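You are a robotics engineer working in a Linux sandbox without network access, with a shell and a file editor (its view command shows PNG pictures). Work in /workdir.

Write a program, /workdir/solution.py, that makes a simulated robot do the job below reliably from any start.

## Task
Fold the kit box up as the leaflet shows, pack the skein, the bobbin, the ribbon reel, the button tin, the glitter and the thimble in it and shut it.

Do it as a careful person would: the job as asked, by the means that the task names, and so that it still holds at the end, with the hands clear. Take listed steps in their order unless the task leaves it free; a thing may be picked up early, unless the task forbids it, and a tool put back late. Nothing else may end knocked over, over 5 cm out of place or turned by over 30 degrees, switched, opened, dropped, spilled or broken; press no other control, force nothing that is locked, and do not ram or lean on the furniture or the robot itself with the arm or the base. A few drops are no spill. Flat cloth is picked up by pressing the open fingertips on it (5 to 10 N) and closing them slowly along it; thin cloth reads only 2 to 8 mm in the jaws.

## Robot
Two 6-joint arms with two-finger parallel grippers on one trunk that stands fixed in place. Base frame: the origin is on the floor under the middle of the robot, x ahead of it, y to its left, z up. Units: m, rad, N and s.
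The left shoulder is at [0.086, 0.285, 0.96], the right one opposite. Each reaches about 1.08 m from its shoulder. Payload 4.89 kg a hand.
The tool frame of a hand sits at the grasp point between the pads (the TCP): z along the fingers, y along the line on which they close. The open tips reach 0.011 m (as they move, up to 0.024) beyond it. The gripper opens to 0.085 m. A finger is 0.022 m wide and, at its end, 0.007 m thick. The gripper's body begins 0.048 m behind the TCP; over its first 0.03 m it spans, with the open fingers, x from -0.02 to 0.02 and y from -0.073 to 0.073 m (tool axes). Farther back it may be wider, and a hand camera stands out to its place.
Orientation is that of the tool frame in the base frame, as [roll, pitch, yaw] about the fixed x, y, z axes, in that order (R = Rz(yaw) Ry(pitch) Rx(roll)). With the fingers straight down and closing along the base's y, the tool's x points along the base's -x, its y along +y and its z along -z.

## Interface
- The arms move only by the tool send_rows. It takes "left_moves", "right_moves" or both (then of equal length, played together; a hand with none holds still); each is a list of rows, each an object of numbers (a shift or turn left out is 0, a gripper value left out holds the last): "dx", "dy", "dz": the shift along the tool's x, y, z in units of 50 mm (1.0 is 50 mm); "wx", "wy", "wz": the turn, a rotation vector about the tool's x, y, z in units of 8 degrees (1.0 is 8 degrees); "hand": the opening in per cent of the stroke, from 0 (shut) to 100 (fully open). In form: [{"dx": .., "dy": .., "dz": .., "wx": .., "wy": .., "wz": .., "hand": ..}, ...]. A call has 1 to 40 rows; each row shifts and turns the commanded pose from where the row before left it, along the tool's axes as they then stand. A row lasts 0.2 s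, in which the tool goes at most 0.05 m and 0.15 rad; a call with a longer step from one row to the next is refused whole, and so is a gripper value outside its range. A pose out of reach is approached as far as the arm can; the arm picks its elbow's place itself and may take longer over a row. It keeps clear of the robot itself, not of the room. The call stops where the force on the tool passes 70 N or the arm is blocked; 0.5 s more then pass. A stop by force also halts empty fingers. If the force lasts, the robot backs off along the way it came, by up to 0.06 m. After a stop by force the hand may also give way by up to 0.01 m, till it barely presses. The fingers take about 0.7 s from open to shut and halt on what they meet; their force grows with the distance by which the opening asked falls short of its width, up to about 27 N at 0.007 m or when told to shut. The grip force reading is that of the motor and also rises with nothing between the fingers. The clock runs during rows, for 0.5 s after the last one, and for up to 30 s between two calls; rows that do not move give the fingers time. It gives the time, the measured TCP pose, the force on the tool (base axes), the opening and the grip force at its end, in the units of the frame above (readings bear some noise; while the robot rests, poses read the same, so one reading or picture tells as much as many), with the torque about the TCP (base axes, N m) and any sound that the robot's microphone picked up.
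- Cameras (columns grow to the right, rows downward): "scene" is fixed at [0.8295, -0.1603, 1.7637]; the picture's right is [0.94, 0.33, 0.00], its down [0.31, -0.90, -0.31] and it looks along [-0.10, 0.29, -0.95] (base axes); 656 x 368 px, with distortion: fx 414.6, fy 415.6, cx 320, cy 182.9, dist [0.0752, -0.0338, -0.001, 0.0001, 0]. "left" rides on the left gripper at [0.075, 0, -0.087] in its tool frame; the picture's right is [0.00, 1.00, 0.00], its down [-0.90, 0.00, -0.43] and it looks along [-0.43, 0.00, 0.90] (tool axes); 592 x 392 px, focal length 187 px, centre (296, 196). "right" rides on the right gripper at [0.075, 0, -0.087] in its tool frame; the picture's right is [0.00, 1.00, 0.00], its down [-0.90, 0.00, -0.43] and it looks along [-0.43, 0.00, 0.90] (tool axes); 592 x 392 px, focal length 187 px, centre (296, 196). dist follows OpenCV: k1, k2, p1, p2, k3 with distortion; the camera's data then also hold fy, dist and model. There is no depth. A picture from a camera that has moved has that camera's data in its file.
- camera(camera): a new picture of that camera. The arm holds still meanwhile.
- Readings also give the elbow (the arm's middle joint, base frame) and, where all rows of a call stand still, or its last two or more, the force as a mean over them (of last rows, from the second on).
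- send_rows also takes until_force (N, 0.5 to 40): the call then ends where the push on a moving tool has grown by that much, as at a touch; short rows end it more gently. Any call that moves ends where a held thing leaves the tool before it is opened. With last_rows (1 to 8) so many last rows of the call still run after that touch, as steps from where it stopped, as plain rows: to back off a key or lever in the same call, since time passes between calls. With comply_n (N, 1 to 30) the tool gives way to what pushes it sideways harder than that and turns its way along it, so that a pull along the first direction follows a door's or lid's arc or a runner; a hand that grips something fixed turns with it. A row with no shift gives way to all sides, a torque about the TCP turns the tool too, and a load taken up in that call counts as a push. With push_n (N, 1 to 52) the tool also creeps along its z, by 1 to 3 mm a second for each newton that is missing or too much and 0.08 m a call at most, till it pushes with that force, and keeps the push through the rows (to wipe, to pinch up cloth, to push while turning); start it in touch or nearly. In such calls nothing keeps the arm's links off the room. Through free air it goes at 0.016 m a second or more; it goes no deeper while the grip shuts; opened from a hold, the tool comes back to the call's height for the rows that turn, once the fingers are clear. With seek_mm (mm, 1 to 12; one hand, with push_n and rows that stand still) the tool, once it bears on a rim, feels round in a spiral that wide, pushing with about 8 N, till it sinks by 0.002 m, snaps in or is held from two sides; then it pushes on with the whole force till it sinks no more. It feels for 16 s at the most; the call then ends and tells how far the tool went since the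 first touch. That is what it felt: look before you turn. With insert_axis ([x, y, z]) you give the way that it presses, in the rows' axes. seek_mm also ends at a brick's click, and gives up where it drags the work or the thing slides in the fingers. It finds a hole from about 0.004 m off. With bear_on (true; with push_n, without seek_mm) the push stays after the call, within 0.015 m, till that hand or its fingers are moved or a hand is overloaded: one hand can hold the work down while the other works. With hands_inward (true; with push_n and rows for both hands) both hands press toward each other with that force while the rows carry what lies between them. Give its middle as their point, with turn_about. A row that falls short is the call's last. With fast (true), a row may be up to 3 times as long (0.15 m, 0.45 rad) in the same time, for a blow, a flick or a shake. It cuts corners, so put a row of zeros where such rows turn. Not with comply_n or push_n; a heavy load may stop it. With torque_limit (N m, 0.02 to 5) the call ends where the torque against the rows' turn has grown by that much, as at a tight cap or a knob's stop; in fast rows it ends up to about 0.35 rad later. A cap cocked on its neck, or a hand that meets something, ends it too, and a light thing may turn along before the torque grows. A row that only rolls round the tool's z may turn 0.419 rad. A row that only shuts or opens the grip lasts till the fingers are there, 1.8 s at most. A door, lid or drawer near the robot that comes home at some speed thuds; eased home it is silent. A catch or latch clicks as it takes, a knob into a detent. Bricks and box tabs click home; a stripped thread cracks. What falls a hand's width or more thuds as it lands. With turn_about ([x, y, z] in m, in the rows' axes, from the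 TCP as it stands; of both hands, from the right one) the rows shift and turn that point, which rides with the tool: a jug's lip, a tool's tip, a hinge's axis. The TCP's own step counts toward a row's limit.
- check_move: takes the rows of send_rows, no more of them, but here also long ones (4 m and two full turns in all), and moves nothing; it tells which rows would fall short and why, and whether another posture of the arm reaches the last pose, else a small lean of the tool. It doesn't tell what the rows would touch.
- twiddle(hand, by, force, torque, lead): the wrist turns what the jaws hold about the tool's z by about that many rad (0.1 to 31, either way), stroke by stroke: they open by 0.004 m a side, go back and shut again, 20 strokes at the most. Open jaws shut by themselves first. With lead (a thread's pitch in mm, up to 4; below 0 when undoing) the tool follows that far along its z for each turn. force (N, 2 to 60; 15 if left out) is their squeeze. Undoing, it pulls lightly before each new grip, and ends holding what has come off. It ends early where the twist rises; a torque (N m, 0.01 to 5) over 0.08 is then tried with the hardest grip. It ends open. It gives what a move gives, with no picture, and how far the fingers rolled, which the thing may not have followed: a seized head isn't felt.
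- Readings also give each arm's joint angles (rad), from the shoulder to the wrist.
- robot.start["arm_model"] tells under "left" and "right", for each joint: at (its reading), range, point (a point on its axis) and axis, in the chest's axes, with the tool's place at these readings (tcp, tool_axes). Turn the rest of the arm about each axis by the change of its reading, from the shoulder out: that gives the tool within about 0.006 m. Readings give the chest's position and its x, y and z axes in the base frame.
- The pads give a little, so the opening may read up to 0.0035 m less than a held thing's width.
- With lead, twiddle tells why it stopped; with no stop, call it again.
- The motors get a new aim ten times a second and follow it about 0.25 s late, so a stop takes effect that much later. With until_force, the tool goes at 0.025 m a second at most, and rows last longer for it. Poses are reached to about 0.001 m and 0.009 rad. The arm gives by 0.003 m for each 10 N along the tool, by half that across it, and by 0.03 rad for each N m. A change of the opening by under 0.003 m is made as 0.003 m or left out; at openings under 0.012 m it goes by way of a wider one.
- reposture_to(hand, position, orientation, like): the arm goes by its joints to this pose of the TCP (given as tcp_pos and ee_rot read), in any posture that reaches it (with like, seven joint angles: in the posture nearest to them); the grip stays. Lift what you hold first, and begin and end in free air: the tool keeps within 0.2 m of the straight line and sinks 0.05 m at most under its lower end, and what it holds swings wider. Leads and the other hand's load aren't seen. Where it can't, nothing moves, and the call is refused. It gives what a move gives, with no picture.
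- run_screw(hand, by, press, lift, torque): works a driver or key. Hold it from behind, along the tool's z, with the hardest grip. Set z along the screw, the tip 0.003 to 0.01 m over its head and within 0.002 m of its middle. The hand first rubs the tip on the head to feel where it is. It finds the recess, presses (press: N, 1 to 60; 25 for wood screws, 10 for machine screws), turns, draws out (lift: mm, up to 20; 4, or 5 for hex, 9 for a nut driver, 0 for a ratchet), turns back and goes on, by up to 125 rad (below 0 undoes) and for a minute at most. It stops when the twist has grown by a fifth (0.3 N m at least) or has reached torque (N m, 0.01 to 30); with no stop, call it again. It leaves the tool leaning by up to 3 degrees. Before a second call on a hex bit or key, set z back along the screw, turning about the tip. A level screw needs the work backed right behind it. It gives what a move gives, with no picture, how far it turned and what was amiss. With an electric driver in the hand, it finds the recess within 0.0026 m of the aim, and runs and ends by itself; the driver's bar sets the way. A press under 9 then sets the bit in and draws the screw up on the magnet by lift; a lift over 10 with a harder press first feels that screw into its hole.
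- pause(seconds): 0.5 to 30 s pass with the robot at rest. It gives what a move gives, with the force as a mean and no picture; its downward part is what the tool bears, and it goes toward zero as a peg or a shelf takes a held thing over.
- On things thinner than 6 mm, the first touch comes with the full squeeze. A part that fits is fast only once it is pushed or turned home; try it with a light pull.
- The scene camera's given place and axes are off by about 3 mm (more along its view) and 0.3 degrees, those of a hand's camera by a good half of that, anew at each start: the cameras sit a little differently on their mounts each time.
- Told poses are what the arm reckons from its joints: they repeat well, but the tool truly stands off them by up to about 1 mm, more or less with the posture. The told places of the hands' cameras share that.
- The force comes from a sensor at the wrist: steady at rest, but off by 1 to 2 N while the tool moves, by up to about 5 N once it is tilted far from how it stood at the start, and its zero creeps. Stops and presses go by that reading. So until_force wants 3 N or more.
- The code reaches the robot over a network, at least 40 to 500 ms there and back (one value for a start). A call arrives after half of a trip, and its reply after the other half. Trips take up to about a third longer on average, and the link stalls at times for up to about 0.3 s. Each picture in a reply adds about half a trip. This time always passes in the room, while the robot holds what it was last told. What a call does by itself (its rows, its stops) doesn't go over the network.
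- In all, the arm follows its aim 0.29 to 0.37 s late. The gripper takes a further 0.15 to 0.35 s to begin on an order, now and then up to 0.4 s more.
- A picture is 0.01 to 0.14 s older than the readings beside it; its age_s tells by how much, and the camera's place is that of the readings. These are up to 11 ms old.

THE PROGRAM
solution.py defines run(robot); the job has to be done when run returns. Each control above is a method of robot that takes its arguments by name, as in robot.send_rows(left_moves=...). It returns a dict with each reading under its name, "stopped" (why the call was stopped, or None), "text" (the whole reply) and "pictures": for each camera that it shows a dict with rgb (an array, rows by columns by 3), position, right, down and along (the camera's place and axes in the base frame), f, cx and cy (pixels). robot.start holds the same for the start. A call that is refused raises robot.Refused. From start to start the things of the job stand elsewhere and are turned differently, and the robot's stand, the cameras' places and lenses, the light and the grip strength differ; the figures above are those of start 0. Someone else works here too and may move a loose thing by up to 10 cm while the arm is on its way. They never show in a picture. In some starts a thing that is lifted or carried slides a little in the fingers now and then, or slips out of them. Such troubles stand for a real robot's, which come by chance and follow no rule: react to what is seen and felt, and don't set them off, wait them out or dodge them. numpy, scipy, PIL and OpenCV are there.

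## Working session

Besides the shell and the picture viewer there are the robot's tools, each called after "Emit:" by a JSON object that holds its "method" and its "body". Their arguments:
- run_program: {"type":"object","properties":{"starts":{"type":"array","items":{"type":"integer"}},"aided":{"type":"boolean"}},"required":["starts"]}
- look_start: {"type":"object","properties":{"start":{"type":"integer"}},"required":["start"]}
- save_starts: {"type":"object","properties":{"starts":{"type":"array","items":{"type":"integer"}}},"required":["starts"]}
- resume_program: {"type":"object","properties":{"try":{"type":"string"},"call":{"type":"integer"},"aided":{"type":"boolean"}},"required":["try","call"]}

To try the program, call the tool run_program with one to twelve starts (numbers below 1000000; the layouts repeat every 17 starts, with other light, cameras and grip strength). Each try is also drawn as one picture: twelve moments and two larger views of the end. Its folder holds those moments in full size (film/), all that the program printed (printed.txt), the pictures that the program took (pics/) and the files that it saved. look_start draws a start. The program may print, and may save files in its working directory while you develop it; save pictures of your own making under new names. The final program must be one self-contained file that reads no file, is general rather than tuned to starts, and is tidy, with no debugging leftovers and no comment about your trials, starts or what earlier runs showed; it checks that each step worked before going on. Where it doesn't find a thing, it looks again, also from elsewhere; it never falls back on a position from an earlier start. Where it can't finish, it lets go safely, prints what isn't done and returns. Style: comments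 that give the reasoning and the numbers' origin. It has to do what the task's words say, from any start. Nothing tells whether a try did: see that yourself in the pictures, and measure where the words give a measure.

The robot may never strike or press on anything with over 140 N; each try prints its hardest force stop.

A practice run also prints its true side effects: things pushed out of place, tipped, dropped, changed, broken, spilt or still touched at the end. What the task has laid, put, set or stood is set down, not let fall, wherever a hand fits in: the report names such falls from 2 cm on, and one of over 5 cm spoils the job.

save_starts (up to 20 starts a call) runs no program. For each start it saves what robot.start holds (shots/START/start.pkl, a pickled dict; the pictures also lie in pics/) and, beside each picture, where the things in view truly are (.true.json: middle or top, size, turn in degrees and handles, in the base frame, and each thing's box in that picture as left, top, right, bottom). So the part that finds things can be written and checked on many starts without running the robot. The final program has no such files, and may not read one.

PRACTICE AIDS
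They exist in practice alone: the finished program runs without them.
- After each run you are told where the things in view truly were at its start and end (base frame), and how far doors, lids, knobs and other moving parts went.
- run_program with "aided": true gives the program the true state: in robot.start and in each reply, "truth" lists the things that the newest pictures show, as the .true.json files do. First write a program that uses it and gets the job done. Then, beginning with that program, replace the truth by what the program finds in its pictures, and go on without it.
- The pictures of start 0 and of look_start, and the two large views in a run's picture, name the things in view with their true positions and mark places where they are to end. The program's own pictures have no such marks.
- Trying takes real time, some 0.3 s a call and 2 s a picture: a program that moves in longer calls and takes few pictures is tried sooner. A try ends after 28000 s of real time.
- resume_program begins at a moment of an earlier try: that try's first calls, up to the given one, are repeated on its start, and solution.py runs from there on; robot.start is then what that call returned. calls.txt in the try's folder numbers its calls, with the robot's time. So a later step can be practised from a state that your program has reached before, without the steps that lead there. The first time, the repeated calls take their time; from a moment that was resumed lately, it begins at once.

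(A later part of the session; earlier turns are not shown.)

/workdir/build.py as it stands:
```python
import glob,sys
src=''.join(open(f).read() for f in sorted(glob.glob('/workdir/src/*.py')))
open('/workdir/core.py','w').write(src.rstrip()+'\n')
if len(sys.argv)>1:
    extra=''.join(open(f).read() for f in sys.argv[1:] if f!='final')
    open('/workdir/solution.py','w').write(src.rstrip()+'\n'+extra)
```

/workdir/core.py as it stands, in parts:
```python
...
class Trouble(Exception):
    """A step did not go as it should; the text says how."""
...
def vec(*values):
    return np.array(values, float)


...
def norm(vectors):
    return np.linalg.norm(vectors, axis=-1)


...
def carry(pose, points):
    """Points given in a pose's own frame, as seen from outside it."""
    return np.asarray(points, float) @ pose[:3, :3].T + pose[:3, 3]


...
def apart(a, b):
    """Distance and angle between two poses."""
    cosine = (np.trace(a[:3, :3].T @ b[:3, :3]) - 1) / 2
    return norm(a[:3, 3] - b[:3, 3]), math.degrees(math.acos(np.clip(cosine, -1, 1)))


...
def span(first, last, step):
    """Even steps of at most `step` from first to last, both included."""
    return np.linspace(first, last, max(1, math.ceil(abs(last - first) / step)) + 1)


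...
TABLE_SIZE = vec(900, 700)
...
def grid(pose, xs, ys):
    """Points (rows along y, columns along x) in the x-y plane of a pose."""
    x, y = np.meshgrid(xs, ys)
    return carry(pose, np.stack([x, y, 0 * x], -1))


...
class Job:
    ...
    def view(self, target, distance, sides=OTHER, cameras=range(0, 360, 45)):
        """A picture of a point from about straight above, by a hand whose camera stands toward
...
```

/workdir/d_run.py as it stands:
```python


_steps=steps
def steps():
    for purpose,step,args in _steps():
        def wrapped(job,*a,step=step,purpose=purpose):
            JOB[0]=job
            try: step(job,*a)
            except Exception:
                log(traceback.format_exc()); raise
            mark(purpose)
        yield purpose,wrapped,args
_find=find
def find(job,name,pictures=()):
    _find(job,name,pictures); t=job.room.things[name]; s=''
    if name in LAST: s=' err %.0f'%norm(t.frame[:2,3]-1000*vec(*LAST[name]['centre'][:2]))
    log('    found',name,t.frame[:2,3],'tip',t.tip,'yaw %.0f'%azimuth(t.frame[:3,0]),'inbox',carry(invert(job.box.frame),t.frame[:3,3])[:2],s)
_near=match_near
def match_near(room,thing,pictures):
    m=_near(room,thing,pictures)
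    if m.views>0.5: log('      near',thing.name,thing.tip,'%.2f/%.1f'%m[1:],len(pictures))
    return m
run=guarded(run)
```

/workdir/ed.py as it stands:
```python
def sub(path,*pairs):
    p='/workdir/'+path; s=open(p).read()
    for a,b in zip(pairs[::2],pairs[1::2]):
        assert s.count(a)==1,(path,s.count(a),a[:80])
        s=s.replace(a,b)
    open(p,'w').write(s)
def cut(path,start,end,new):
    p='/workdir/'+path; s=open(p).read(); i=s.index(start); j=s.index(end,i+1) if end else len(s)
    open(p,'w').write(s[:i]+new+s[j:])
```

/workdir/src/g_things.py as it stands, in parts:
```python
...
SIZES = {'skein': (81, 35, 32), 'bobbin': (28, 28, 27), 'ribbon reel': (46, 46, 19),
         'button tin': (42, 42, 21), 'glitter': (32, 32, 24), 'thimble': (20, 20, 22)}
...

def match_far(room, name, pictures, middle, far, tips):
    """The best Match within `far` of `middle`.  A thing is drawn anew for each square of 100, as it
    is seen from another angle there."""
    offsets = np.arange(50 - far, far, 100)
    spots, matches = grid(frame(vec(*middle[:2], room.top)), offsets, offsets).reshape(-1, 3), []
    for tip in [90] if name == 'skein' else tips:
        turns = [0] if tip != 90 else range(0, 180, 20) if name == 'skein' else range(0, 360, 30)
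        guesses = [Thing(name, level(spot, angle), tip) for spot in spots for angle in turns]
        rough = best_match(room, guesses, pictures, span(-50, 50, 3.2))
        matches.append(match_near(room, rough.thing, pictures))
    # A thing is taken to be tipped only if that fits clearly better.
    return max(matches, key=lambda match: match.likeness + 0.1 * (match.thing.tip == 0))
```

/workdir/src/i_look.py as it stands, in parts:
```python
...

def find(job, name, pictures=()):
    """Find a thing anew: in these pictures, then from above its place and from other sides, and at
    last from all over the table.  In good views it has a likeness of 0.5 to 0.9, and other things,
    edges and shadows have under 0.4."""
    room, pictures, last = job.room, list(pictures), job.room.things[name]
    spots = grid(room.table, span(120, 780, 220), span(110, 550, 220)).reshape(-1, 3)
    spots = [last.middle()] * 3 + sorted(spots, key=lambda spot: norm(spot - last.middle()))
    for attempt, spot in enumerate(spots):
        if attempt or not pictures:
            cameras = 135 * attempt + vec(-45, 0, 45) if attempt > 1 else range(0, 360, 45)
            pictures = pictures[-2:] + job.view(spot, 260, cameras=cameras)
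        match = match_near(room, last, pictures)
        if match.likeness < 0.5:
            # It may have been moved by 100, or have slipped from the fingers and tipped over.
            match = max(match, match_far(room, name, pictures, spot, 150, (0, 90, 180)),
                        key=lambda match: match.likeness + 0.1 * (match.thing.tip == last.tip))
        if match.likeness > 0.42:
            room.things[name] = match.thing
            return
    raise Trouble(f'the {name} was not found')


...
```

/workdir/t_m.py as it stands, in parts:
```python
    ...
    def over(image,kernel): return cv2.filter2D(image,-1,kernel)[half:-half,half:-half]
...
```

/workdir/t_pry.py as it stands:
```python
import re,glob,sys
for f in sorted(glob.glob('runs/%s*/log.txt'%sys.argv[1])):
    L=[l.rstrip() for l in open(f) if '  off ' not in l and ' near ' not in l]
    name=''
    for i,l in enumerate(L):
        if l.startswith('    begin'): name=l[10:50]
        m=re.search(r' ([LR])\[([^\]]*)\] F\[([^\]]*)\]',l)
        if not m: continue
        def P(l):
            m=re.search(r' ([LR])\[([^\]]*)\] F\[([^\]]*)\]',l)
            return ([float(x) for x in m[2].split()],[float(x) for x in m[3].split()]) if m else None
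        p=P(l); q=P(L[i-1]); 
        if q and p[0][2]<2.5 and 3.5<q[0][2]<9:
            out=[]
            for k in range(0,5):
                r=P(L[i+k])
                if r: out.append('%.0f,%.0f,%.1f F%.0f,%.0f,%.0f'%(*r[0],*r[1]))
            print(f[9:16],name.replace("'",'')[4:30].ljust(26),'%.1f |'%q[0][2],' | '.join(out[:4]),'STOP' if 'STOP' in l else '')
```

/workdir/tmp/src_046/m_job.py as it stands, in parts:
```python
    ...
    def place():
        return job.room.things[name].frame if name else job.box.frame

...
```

View /workdir/tmp/a.png

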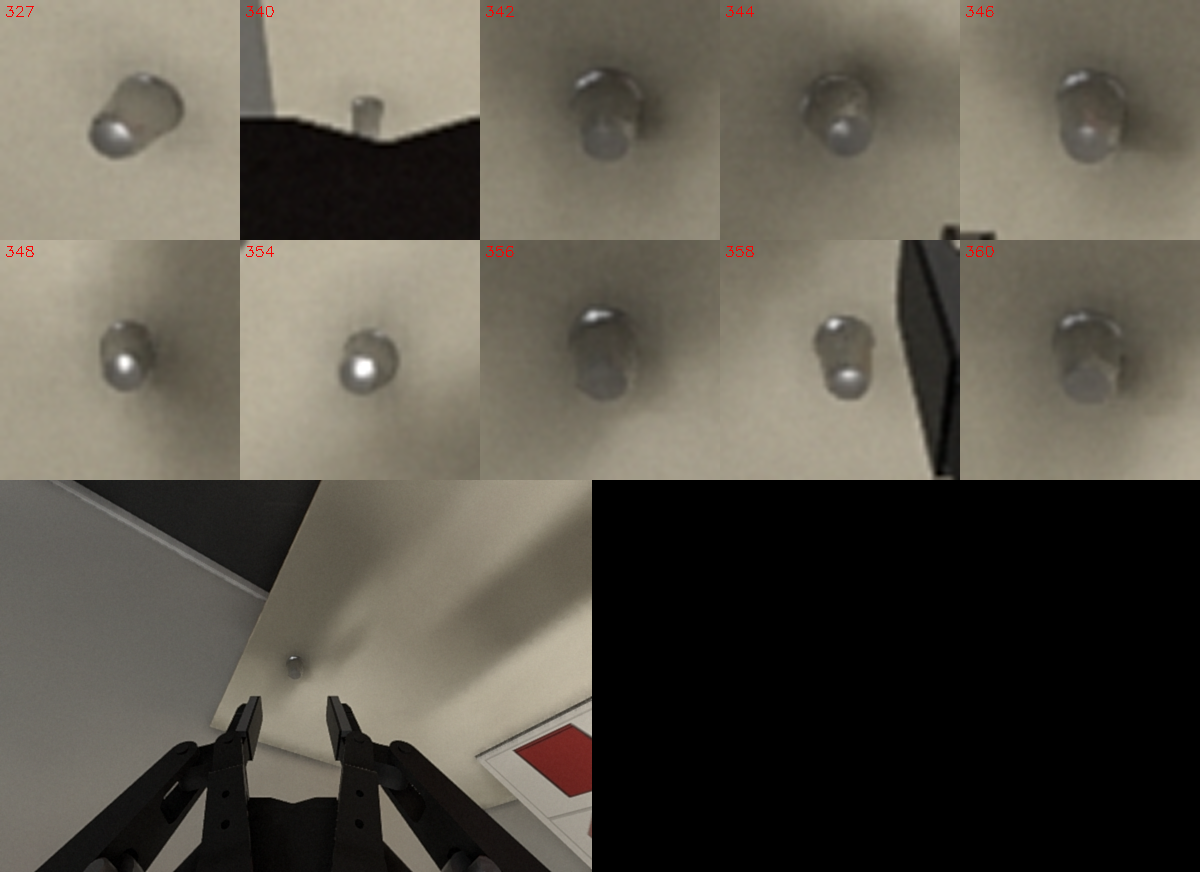

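```bash
cd /workdir && cat > e.py <<'E'
from ed import *
cut('src/i_look.py','def find(job',None,
'''def find(job, name):
    """Find a thing anew: from above its place, with the camera on several sides, and at last from
    all over the table.  In good views it has a likeness of 0.5 to 0.9, while other things, edges
    and shadows seldom get to 0.4."""
    room, pictures, last = job.room, [], job.room.things[name]
    spots = grid(room.table, span(120, 780, 220), span(110, 550, 220)).reshape(-1, 3)
    spots = [last.middle()] * 3 + sorted(spots, key=lambda spot: norm(spot - last.middle()))
    for attempt, spot in enumerate(spots):
        cameras = 135 * attempt + vec(-45, 0, 45) if attempt else range(0, 360, 45)
        pictures = pictures[-2:] + job.view(spot, 260, cameras=cameras)
        match = match_near(room, last, pictures)
        if match.likeness < 0.5:
            # It may have been moved by 100, or have slipped from the fingers and tipped over.
            # What looks like it elsewhere has to do so from right above as well.
            other = match_far(room, name, pictures, spot, 150)
            if other.likeness > max(match.likeness, 0.35):
                pictures += job.view(other.thing.middle(), 240)
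                match = match_far(room, name, pictures, other.thing.middle(), 50)
        if match.likeness > 0.42:
            room.things[name] = match.thing
            return
    raise Trouble(f'the {name} was not found')


def find_all(job, pictures):
    """Find the six things.  The blank takes up the near half of the table, and has been seen."""
    room = job.room
    for spot in grid(room.table, (560, 780), (110, 300)).reshape(-1, 3):
        pictures += job.view(spot, 300)
    middle = carry(room.table, (*TABLE_SIZE / 2, 0))
    for name in SIZES:
        match = match_far(room, name, pictures, middle, 550, tips=[0])
        room.things[name] = match.thing
        if match.likeness < 0.5:
            find(job, name)


def check_things(job, pictures, wanted=()):
    """See that the `wanted` things are where they are taken to be.  Find them anew if not, and so
    any other thing whose place these pictures show to be bare."""
    for name, thing in list(job.room.things.items()):
        match = match_near(job.room, thing, pictures)
        if name not in wanted:
            gone = match.views > 0.9 and match.likeness < 0.15
        elif match.likeness > 0.5:
            gone, job.room.things[name] = False, match.thing
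        else:
            # In the hand's shadow a thing loses its gloss, so a faint likeness will do in its place.
            gone = match.likeness < 0.25 or apart(match.thing.frame, thing.frame)[0] > 4
        if gone:
            find(job, name)


''')
sub('src/g_things.py','def match_far(room, name, pictures, middle, far, tips):','def match_far(room, name, pictures, middle, far, tips=(0, 90, 180)):')
sub('d_run.py','def find(job,name,pictures=()):\n    _find(job,name,pictures);','def find(job,name):\n    _find(job,name);')
E
python e.py; python t_pry.py 057 | cut -c1-170; for s in 0 1 4 8; do echo "== $s"; grep "found\|PRINT" runs/056_start$s/log.txt | awk '{printf "%s ", $0; if (/found/) print ""; else print ""}' | sed 's/found //; s/\[[^]]*\] tip/tip/; s/yaw.*err/err/; s/  */ /g' | tr '\n' ';' | cut -c1-900; echo; done
```

```text
start7/ bend [right, right wing, 0 6.3 | -234,-147,-3.2 F-0,-0,-0 | -234,-142,-2.4 F0,-6,0 | -234,-139,-2.0 F2,-25,3 | -234,-139,-2.1 F3,-18,2 
start7/ bend [left, left wing, 0,  6.2 | -236,148,-0.2 F-3,2,8 | -236,142,-0.1 F0,1,-0 | -236,140,0.1 F-1,18,3 | -235,126,31.5 F-2,16,9 
start7/ bend [left, flap, 0, 0, 0, 6.3 | -362,0,-0.4 F-0,1,8 | -356,1,-0.1 F-1,-0,0 | -352,1,-0.3 F-13,-0,3 | -352,1,-0.1 F-14,1,4 
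== 0
 skein tip 90 err 0 ; bobbin tip 0 err 0 ; ribbon reel tip 0 err 1 ; button tin tip 0 err 1 ; glitter tip 0 err 1 ; thimble tip 0 err 1 ; skein tip 90 err 1 ; skein tip 90 err 2 ; bobbin tip 0 err 0 ; bobbin tip 0 err 1 ; bobbin tip 0 err 2 ; bobbin tip 0 err 1 ; ribbon reel tip 0 err 1 ; ribbon reel tip 0 err 1 ; button tin tip 0 err 2 ; button tin tip 0 err 3 ; button tin tip 0 err 1 ; button tin tip 0 err 1 ; glitter tip 0 err 1 ;PRINT The glitter gave trouble: the box has been moved ; glitter tip 0 err 1 ; thimble tip 0 err 1 ; thimble tip 0 err 1 ; thimble tip 0 err 1 ; thimble tip 0 err 1 ; skein tip 90 err 3 ; bobbin tip 0 err 2 ; ribbon reel tip 0 err 2 ; button tin tip 0 err 2 ; glitter tip 0 err 3 ; thimble tip 0 err 1 ;PRINT The box is folded, packed and shut. ;

== 1
 skein tip 90 err 2 ; bobbin tip 0 err 2 ; ribbon reel tip 0 err 1 ; button tin tip 0 err 2 ; glitter tip 0 err 2 ; thimble tip 0 err 3 ; skein tip 90 err 2 ; skein tip 90 err 3 ; bobbin tip 0 err 0 ; bobbin tip 0 err 1 ; ribbon reel tip 0 err 1 ; ribbon reel tip 0 err 1 ; button tin tip 0 err 2 ; button tin tip 0 err 1 ; glitter tip 0 err 2 ; glitter tip 0 err 1 ; thimble tip 0 err 2 ; thimble tip 0 err 0 ; skein tip 90 err 2 ; bobbin tip 0 err 2 ; ribbon reel tip 0 err 2 ; button tin tip 0 err 2 ; glitter tip 0 err 2 ; thimble tip 0 err 2 ;PRINT The box is folded, packed and shut. ;

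== 4
 skein tip 90 err 1 ; bobbin tip 0 err 1 ; ribbon reel tip 0 err 2 ; button tin tip 0 err 1 ; glitter tip 0 err 1 ; thimble tip 0 err 2 ; skein tip 90 err 1 ; skein tip 90 err 1 ; bobbin tip 0 err 1 ; bobbin tip 0 err 2 ; bobbin tip 0 err 2 ; bobbin tip 0 err 2 ; ribbon reel tip 0 err 1 ; ribbon reel tip 0 err 1 ; button tin tip 0 err 1 ; button tin tip 0 err 1 ; glitter tip 0 err 1 ; glitter tip 0 err 1 ; thimble tip 90 err 6 ; thimble tip 90 err 13 ; thimble tip 0 err 1 ; thimble tip 90 err 11 ; thimble tip 0 err 2 ;PRINT The thimble gave trouble: things do not stay put ; thimble tip 0 err 1 ; thimble tip 0 err 88 ; thimble tip 0 err 2 ; thimble tip 0 err 92 ; thimble tip 0 err 2 ; thimble tip 0 err 1 ; thimble tip 0 err 2 ; skein tip 90 err 0 ; bobbin tip 0 err 2 ; ribbon reel tip 0 err 1 ; button tin tip 0 err 1 ; glitter tip 0 err 1 ; thimble tip 0 err 3 ;PRINT The box is folded, pa

== 8
 skein tip 90 err 2 ; bobbin tip 0 err 0 ; ribbon reel tip 0 err 2 ; button tin tip 0 err 0 ; glitter tip 0 err 0 ; thimble tip 0 err 2 ; skein tip 90 err 2 ; skein tip 90 err 2 ; skein tip 90 err 1 ; skein tip 90 err 1 ; bobbin tip 0 err 1 ; bobbin tip 0 err 1 ; ribbon reel tip 0 err 2 ; ribbon reel tip 0 err 1 ; button tin tip 0 err 2 ; button tin tip 0 err 2 ; glitter tip 0 err 2 ; glitter tip 0 err 2 ; thimble tip 0 err 3 ; thimble tip 0 err 1 ; skein tip 90 err 1 ; bobbin tip 0 err 1 ; ribbon reel tip 0 err 1 ; button tin tip 0 err 2 ; glitter tip 0 err 2 ; thimble tip 0 err 1 ;PRINT The box is folded, packed and shut. ;
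```

```bash
cd /workdir && cat src/e_see.py src/f_room.py
```

```text
# ---------------------------------------------------------------------------------------------
# Pictures
# ---------------------------------------------------------------------------------------------

class Picture:
    """One picture, without lens distortion and colour cast, and what the arms hide of it."""

    def __init__(self, shot, camera, arms, mounts):
        self.camera, self.mounts = camera, mounts
        self.focal = vec(shot['f'], shot.get('fy', shot['f']))
        self.centre = vec(shot['cx'], shot['cy']) - 0.5     # pixels are counted at their middles
        axes = np.column_stack([shot['right'], shot['down'], shot['along']])
        self.told = frame(1000 * vec(*shot['position']), Rotation.from_matrix(axes).as_matrix())
        rgb = np.asarray(shot['rgb'], np.float32)
        clear = np.ones(rgb.shape[:2], np.float32)
        if shot.get('dist') is not None:
            lens = np.array([[self.focal[0], 0, self.centre[0]], [0, self.focal[1], self.centre[1]],
                             [0, 0, 1]])
            rgb, clear = (cv2.undistort(image, lens, vec(*shot['dist'])) for image in (rgb, clear))
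        self.clear = ((clear > 0.99) & ~self.hidden_by(arms, clear.shape)).astype(np.float32)
        # Table, walls and leaflet are all nearly white, and fill most of the bright part.
        pixels = rgb[::4, ::4].reshape(-1, 3)
        pale = pixels[(pixels.min(1) > 0.6 * pixels.max(1)) & (pixels.max(1) < 250)]
        pale = pale[pale.sum(1) >= np.median(pale.sum(1))] if len(pale) > 50 else np.ones((1, 3))
        white = np.median(pale, axis=0)
        self.rgb = (rgb * white.mean() / white).astype(np.float32)
        # The card's red: above 0.4 in light and shade alike, and under 0.2 for all around it.
        red, green, _ = cv2.split(cv2.GaussianBlur(self.rgb, (0, 0), 0.6))
        self.excess = red - green
        self.redness = self.excess / (red + green + 20)

    @property
    def pose(self):
        """The camera's pose, corrected by what is known of how it sits on its mount."""
        mount = self.mounts[self.camera]
        return self.told @ frame(mount[:3], Rotation.from_rotvec(mount[3:], degrees=True).as_matrix())

    def hidden_by(self, arms, shape):
        columns, rows = np.meshgrid(np.arange(1.5, shape[1], 4), np.arange(1.5, shape[0], 4))
        rays = self.rays(np.stack([columns, rows], -1)).astype(np.float32)
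        hidden = np.zeros(rows.shape, np.float32)
        for spheres in arms:
            for centre, radius in zip(spheres[0] - self.pose[:3, 3], RADII):
                if norm(centre) > radius + 15:      # nearer ones are the camera's own housing
                    hidden[rays @ centre > math.sqrt(centre @ centre - radius ** 2)] = 1
        return cv2.resize(hidden, shape[::-1]) > 0.1

    def rays(self, pixels):
        flat = (pixels - self.centre) / self.focal
        rays = np.concatenate([flat, np.ones_like(flat[..., :1])], -1) @ self.pose[:3, :3].T
        return rays / norm(rays)[..., None]

    def project(self, points):
        """Pixels of points; those behind the camera land far outside the picture."""
        local = carry(invert(self.pose), points)
        pixels = local[..., :2] / np.maximum(local[..., 2:], 1) * self.focal + self.centre
        return np.where(local[..., 2:] > 1, pixels.clip(-9999, 9999), -9999)

    def on_level(self, pixels, height):
        """The points at a height that these pixels show."""
        rays, eye = self.rays(pixels), self.pose[:3, 3]
        return eye + rays * ((height - eye[2]) / np.minimum(rays[..., 2], -1e-3))[..., None]


def sample(image, pixels):
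    """Values of an image at (rows, columns, 2) pixels; zero outside it."""
    return cv2.remap(image, pixels.astype(np.float32), None, cv2.INTER_LINEAR)


def grid(pose, xs, ys):
    """Points (rows along y, columns along x) in the x-y plane of a pose."""
    x, y = np.meshgrid(xs, ys)
    return carry(pose, np.stack([x, y, 0 * x], -1))


# ---------------------------------------------------------------------------------------------
# Finding the box
# ---------------------------------------------------------------------------------------------

def edge_points(outline):
    """Points 4 apart on an outline, away from its corners, the outward normal at each, and whether
    the card is cut there rather than creased."""
    points, normals = [], []
    sense = np.sign(cv2.contourArea(outline.astype(np.float32), oriented=True))
    for a, b in zip(outline, np.roll(outline, -1, axis=0)):
        length = norm(b - a)
        if length > 12:
            along = (b - a) / length
            for distance in span(4, length - 4, 4):
                points.append(a + distance * along)
                normals.append(sense * vec(along[1], -along[0]))
    points, normals = np.array(points), np.array(normals)
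    return points, normals, panel_at(points + normals) == 0


def panel_map():
    """The flat blank at 2 pixels a mm, each panel filled with its number (from 1)."""
    image = np.zeros((600, 1100), np.uint8)
    for number, (_, _, _, outline) in enumerate(PANELS.values(), 1):
        corners = np.round(16 * (2 * (outline - MAP_CORNER) - 0.5)).astype(np.int32)
        cv2.fillPoly(image, [corners], number, shift=4)
    return image


def panel_at(points):
    cell = (2 * (points - MAP_CORNER)).clip(0, (1099, 599)).astype(int)
    return PANEL_MAP[cell[..., 1], cell[..., 0]]


MAP_CORNER = vec(-350, -150)
PANEL_MAP = panel_map()
EDGES = {name: edge_points(panel[3]) for name, panel in PANELS.items()}
POSE = ('x', 'y', 'z', 'yaw')


def lineage(name):
    return [name] + lineage(PANELS[name][0]) if name else []


def cast(frames, eye, rays):
    """What rays from `eye` meet of the box: the number of the panel whose face they meet (0 for
    none, -1 for a cut edge of the card), and how far away."""
    met, depth = np.zeros(len(rays), int), np.full(len(rays), np.inf)
    for number, pose in enumerate(frames.values(), 1):
        start, along = carry(invert(pose), eye), rays @ pose[:3, :3]
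        heights = vec(CARD, CARD / 2, 0) if start[2] > CARD / 2 else vec(0, CARD / 2, CARD)
        far = (heights[:, None] - start[2]) / np.where(along[:, 2] == 0, 1e-9, along[:, 2])
        inside = (panel_at(start[:2] + far[..., None] * along[:, :2]) == number) & (far > 0)
        far = np.where(inside, far, np.inf).min(0)
        nearer = far < depth
        met[nearer], depth[nearer] = np.where(inside[0], number, -1)[nearer], far[nearer]
    return met, depth


def visible_edges(box, picture, names):
    """The points on these panels' edges that a picture should show: their panels, places, pixels
    and outward normals in the picture, and which are lines.  Against the table an edge is a step
    from red to not red; against card, a cut edge is a brown line and a crease does not show."""
    frames, eye = box.panel_frames(), picture.pose[:3, 3]
    order, labels, places = list(PANELS), [], []
    for name in names:
        points, normals, cut = EDGES[name]
        face = CARD if carry(invert(frames[name]), eye)[2] > CARD / 2 else 0
        trio = np.stack([points, points + normals, points + normals[:, ::-1] * (1, -1)])
        for part, height in ((trio, face), (trio[:, cut], CARD / 2)):
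            places.append(carry(frames[name], np.insert(part, 2, height, axis=2)))
            labels += [(order.index(name) + 1, height != face)] * part.shape[1]
    (numbers, lines), places = np.array(labels).T, np.hstack(places)
    pixels, outward, along = picture.project(places)
    normals = (along - pixels)[:, ::-1] * (1, -1)
    # A normal is a pixel long; close by it is 1.1 mm long, as the model is no better than that.
    length = np.maximum(1, 1.1 * picture.focal[0] / carry(invert(picture.pose), places[0])[:, 2].clip(40))
    normals *= (np.copysign(length, dot(normals, outward - pixels)) / np.maximum(norm(normals), 1e-9))[:, None]
    offsets = np.where(lines[:, None], (-4, -0.4, 0.4, 4), (-3, -1, 0.7, 5))
    probes = pixels[:, None] + offsets[..., None] * normals[:, None]
    keep = sample(picture.clear, probes).min(1) > 0.9
    met, depth = (a.reshape(-1, 4).T for a in cast(frames, eye, picture.rays(probes[keep]).reshape(-1, 3)))
    step = (met[:2] == numbers[keep]).all(0) & (met[2] <= 0) & (met[3] == 0)
    line = (met[[0, 3]] > 0).all(0) & (met[1:3] < 0).all(0) & (depth[1] > norm(places[0, keep] - eye) - 8)
    keep[keep] = np.where(lines[keep], line, step)
    return numbers[keep], places[0, keep], pixels[keep], normals[keep], lines[keep]


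def edge_misses(picture, pixels, normals, lines, search):
    """How far along each normal the nearest such step or line lies; NaN if not within `search`
    pixels.  A step is placed by red minus green, which blur does not shift."""
    if not len(pixels):
        return np.zeros(0)
    offsets = np.arange(-search - 4, search + 4.1, 0.5)
    probes = pixels[:, None] + offsets[:, None] * normals[:, None]
    excess, redness, clear = (sample(image, probes)
                              for image in (picture.excess, picture.redness, picture.clear))

    def at(values, offset):
        return values[:, 8 + round(2 * offset):values.shape[1] - 8 + round(2 * offset)]

    def strength(shift):
        fall = sum(at(excess, shift - by) - at(excess, shift + by) for by in (0.5, 1))
        dip = sum(at(redness, shift + by) - at(redness, shift + by / 6) for by in (-3, 3))
        return np.where(lines[:, None], dip, fall)

    before, peak, after = map(strength, (-0.5, 0, 0.5))
    inside = np.maximum(at(redness, -2.5), at(redness, -2))
    outside = np.minimum(at(redness, 1), at(redness, 2.5))
    step = (inside > 0.25) & (outside < 0.7 * inside) & (peak > 0.3 * at(excess, -2))
    line = at(redness, 0) < np.minimum(at(redness, -4), at(redness, 4)) - 0.04
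    found = (peak >= before) & (peak > after) & np.where(lines[:, None], line, step) & (at(clear, 2.5) > 0.5)
    misses = offsets[8:-8] + 0.25 * (after - before) / np.maximum(2 * peak - before - after, 1e-6)
    nearest, rows = np.where(found, np.abs(misses), np.inf).argmin(1), np.arange(len(pixels))
    return np.where(found[rows, nearest], misses[rows, nearest], np.nan)


def edge_tally(box, pictures, names):
    """How many edge points of these panels the pictures bear out, and how many they should."""
    misses = np.concatenate([edge_misses(picture, *visible_edges(box, picture, names)[2:], 2)
                             for picture in pictures])
    return np.nansum(np.exp(-(misses / 1.5) ** 2)), len(misses)


def fit_box(box, pictures, doubt, names=PANELS, searches=(8, 4, 2, 2), mounts=None):
    """Move and bend a copy of `box` till the edges of the named panels lie on those seen.

    `doubt` holds the standard error of each part of the pose and each angle that may change;
    `mounts`, that of a camera's six mount errors if they are to be found as well.  Returns the
    box and the standard errors that are left.
    """
    box, keys = copy.deepcopy(box), list(doubt)
    cameras = sorted({picture.camera for picture in pictures}) if mounts is not None else []
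    prior = 1 / np.concatenate([list(doubt.values()), *[mounts] * len(cameras)]) ** 2
    total, radian = np.zeros(len(prior)), math.radians(1)
    for search in searches:
        frames, slopes, misses = box.panel_frames(), [], []
        for picture in pictures:
            numbers, places, pixels, normals, lines = visible_edges(box, picture, names)
            miss = edge_misses(picture, pixels, normals, lines, search)
            # `pull` is the change of the miss for a shift of the point, first in the camera's axes.
            local = carry(invert(picture.pose), places)
            pull = normals / dot(normals, normals)[:, None] * picture.focal / local[:, 2:]
            pull = np.column_stack([pull, -dot(pull, local[:, :2]) / local[:, 2]])
            by_mount = -np.hstack([pull, radian * np.cross(local, pull)])
            pull = pull @ picture.pose[:3, :3].T
            slope = dict(zip(POSE, [*pull.T, radian * np.cross(places - box.origin, pull)[:, 2]]))
            for name in set(keys) & set(PANELS):
                _, crease, out, _ = PANELS[name]
                axis = frames[name][:3, :3] @ vec(out[1], -out[0], 0)
                moves = np.array([False] + [name in lineage(other) for other in PANELS])[numbers]
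                lever = places - carry(frames[name], crease)
                slope[name] = moves * radian * (np.cross(lever, pull) @ axis)
            slopes.append(np.column_stack([slope[key] for key in keys] + [
                by_mount * (camera == picture.camera) for camera in cameras]))
            misses.append(miss)
        slopes, misses = np.vstack(slopes), np.concatenate(misses)
        slopes, misses = slopes[np.isfinite(misses)], misses[np.isfinite(misses)]
        # Least squares that lets go of wrong matches step by step.  Neighbouring points err
        # alike, so each one counts as if it were good to 1.5 pixels only.
        change = np.zeros(len(prior))
        for width in np.geomspace(search, 0.7, 8):
            weights = (1 + ((misses - slopes @ change) / width) ** 2) ** -2 / 1.5 ** 2
            information = slopes.T * weights @ slopes + np.diag(prior)
            change = np.linalg.solve(information, slopes.T @ (weights * misses) - prior * total)
        total += change
        for key, amount in zip(keys, change):
            if key in PANELS:
                box.angle[key] += amount
            elif key == 'yaw':
                box.yaw += amount
            else:
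                box.origin[POSE.index(key)] += amount
        for camera, amount in zip(cameras, change[len(keys):].reshape(-1, 6)):
            pictures[0].mounts[camera] += amount
    return box, dict(zip(keys, np.sqrt(np.diag(np.linalg.inv(information)))))


def red_map(pictures, points):
    """Seen from above: 1 where these points show red, -1 where they do not, 0 where unseen."""
    votes = seen = 0
    for picture in pictures:
        pixels = picture.project(points)
        clear = sample(picture.clear, pixels)
        votes = votes + clear * np.clip((sample(picture.redness, pixels) - 0.25) / 0.1, -1, 1)
        seen = seen + clear
    return (votes / np.maximum(seen, 1)).astype(np.float32)


def search_box(box, pictures, yaws, middle, far):
    """The box where its outline from above best covers red and is ringed by not red, among these
    yaws and within `far` of `middle`."""
    cell, half = 4, 95      # the blank reaches 355 from the floor's middle, and the ring 20 more
    offsets = np.arange(-far // cell - half, far // cell + half + 1) * cell
    seen = red_map(pictures, grid(frame(vec(*middle[:2], box.origin[2])), offsets, offsets))
    best = (-np.inf, None)
    for yaw in yaws:
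        trial = box.bent({})
        trial.origin, trial.yaw = vec(0, 0, 0), yaw
        shape = np.zeros((2 * half + 1,) * 2, np.float32)
        for corners in trial.corners().values():
            cv2.fillPoly(shape, [np.round(8 * (corners[:, :2] / cell + half)).astype(np.int32)], 1,
                         shift=3)
        scores = cv2.matchTemplate(seen, 2 * shape - cv2.dilate(shape, np.ones((11, 11))),
                                   cv2.TM_CCORR)
        _, score, _, (column, row) = cv2.minMaxLoc(scores)
        if score > best[0]:
            trial.origin = vec(*middle[:2] + offsets[[column + half, row + half]], box.origin[2])
            best = score, trial
    return best[1]


def swing_lid(box, pictures):
    """The box whose outline best covers the red in these pictures, with its lid swung anywhere
    from open to shut.  A shut lid has hardly any edges of its own to be found by."""
    reds = [cv2.resize(picture.clear * np.clip((picture.redness - 0.25) / 0.1, -1, 1), None,
                       fx=0.5, fy=0.5, interpolation=cv2.INTER_AREA) for picture in pictures]

    def trial(x, y, yaw, wall, both):
        wall = np.clip(wall, 20, 92)
        lid = np.clip(both - wall, 0, min(100, 181 - wall))
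        angles = {'back wall': wall, 'lid': lid, 'flap': np.interp(wall + lid, (155, 170), (70, 88))}
        return Box(box.origin + (x, y, 0), box.yaw + yaw).bent({**box.angle, **angles})

    def cover(values):
        total, panels = 0, trial(*values).corners().values()
        for picture, red in zip(pictures, reds):
            shape = np.zeros(red.shape, np.uint8)
            for corners in panels:
                cv2.fillPoly(shape, [np.round(4 * picture.project(corners) - 2).astype(np.int32)], 1,
                             shift=3)
            total += cv2.mean(red, shape)[0] * cv2.countNonZero(shape)
        return total

    def climb(values):
        ways = np.vstack([np.diag(way * vec(2, 2, 0.7, 2, 1)) for way in (1, -1)])
        for size in (8, 4, 2, 1):
            while cover(better := max(values + size * ways, key=cover)) > cover(values):
                values = better
        return values

    # From shut, ajar, sprung back and wide open.
    starts = [vec(0, 0, 0, wall, both) for wall, both in ((88, 180), (85, 150), (50, 98), (32, 33))]
    return trial(*max(map(climb, starts), key=cover))


def locate(box, pictures, changed=()):
    """Fit a box that may have slid a little, and whose `changed` panels may stand at any angle.
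    Returns it, and whether the pictures bear it out well enough to work by."""
    riders = {key: [] for key in (None, *changed)}
    for name in PANELS:
        riders[next((key for key in lineage(name) if key in changed), None)].append(name)
    pose = dict(x=10, y=10, yaw=4)
    box = fit_box(box, pictures, pose, riders[None], (10, 5, 3))[0]
    for name in changed:
        def merit(trial):
            borne, expected = edge_tally(trial, pictures, riders[name])
            return borne - 0.3 * expected - abs(trial.angle[name] - box.angle[name]) / 100

        angles = span(-60 if 'ear' in name else 0, 93 if 'wall' in name else 135, 3)
        # The front wall's three creases are mostly bent alike, and spring back alike.
        for alike in [riders[name], ['inner wall'], [name]] if name == 'front wall' else [[name]]:
            box = max((box.bent(dict.fromkeys(alike, angle)) for angle in angles), key=merit)
            if box.angle[name] > 80:
                break
    fast = LOCKED if box.angle['inner wall'] > 80 and 'front wall' not in changed else ()
    doubt = {name: 6 if name in changed else 2.5 for name in PANELS
             if name in changed or box.angle[name] and name not in fast}
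    box, left = fit_box(box, pictures, {**pose, **doubt}, searches=(3, 2, 2))
    tallies = [edge_tally(box, pictures, names) for names in [PANELS, *map(riders.get, changed)]]
    sure = (all(borne > max(0.45 * expected, 5) for borne, expected in tallies)
            and max(left['x'], left['y'], 3 * left['yaw'], *(left[name] / 3 for name in changed)) < 1)
    return box, sure


# ---------------------------------------------------------------------------------------------
# Finding the table and the leaflet
# ---------------------------------------------------------------------------------------------

def best_place(score, middle, yaw, far, wide):
    """The level frame that scores best within `far` of `middle` and `wide` of `yaw`, on ever finer
    grids.  score(origins, axes, step) rates many origins for one turn."""
    step = 18
    while step > 1:
        offsets = span(-far, far, step)
        origins = grid(frame(middle), offsets, offsets).reshape(-1, 3)
        best = -np.inf
        for angle in yaw + span(-wide, wide, step / 4):
            scores = score(origins, turn(UP, angle), step)
            if scores.max() > best:
                best, found = scores.max(), (origins[scores.argmax()], angle)
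        (middle, yaw), far, wide, step = found, 2 * step, step / 2, step / 2
    return level(middle, yaw), best


def mean_seen(pictures, values):
    """For each row, the mean over its points of what the pictures that show them give.
    values(picture) returns them, and how clear the view of each is."""
    pairs = [values(picture) for picture in pictures]
    total = sum(value * clear for value, clear in pairs)
    return (total / np.maximum(sum(clear for _, clear in pairs), 1)).mean(1)


def find_table(pictures, box):
    """The table's near right corner, from the fall in brightness over its near and right edge.
    The blank lies roughly along the table with its lid toward the robot."""
    edge = np.array([(x, 0, 0, 0, 1, 0) for x in span(20, 700, 40)]
                    + [(0, y, 0, 1, 0, 0) for y in span(20, 660, 40)])
    # The brightest channel makes the red card as bright as the table.
    light = {picture: np.log(picture.rgb.max(2) + 15) for picture in pictures}

    def score(origins, axes, step):
        def fall(picture):
            inner, outer = (picture.project(origins[:, None] + (edge[:, :3] + way * edge[:, 3:])
                                            @ axes.T) for way in vec(1, -1) * max(step, 4))
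            value = sample(light[picture], inner) - sample(light[picture], outer)
            return value.clip(-0.6, 0.6), sample(picture.clear, inner) * sample(picture.clear, outer)
        return mean_seen(pictures, fall)

    return best_place(score, carry(box.frame, (-400, -200, 0)), box.yaw, 330, 45)[0]


# The middles of the leaflet's eleven drawings, and bare paper between and around them: x along the
# foot from its middle, y up the board.
DRAWINGS = [(-153, 219), (-53, 225), (49, 224), (148, 224), (-152, 140), (-51, 141), (50, 140),
            (152, 137), (-152, 51), (-25, 51), (128, 46)]
BARE_PAPER = [(-103, 200), (-2, 200), (99, 200), (-205, 180), (205, 180), (-100, 100), (0, 100),
              (100, 100), (-92, 20), (62, 50), (195, 50), (-205, 90), (0, 280), (-150, 275)]


def find_leaflet(pictures, box):
    """The leaflet's frame, from the pattern of its red drawings; None if that is not seen."""
    points = np.insert(np.array(DRAWINGS + BARE_PAPER, float), 2, 0, axis=1)
    points = points @ turn((1, 0, 0), 90 - LEAFLET_LEAN).T
    sign = np.repeat([1, -1], [len(DRAWINGS), len(BARE_PAPER)])
    ink = {}
    for picture in pictures:
        # Blurred by about 14 on the board, a drawing is reddest at its middle.
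        blur = 14 * picture.focal[0] / max(norm(picture.pose[:3, 3] - box.origin), 350)
        red = np.clip((picture.redness - 0.06) / 0.08, 0, 1) * picture.clear
        ink[picture] = (2 * cv2.GaussianBlur(red, (0, 0), blur)
                        / np.maximum(cv2.GaussianBlur(picture.clear, (0, 0), blur), 0.1) - 1)

    def score(origins, axes, step):
        def match(picture):
            pixels = picture.project(origins[:, None] + points @ axes.T)
            return sign * sample(ink[picture], pixels), sample(picture.clear, pixels)
        return mean_seen(pictures, match)

    leaflet, match = best_place(score, box.origin, 0, 560, 180)
    return leaflet if match > 0.55 else None
```

```bash
cd /workdir && python build.py d_log.py d_run.py
```

```text
(no output)
```

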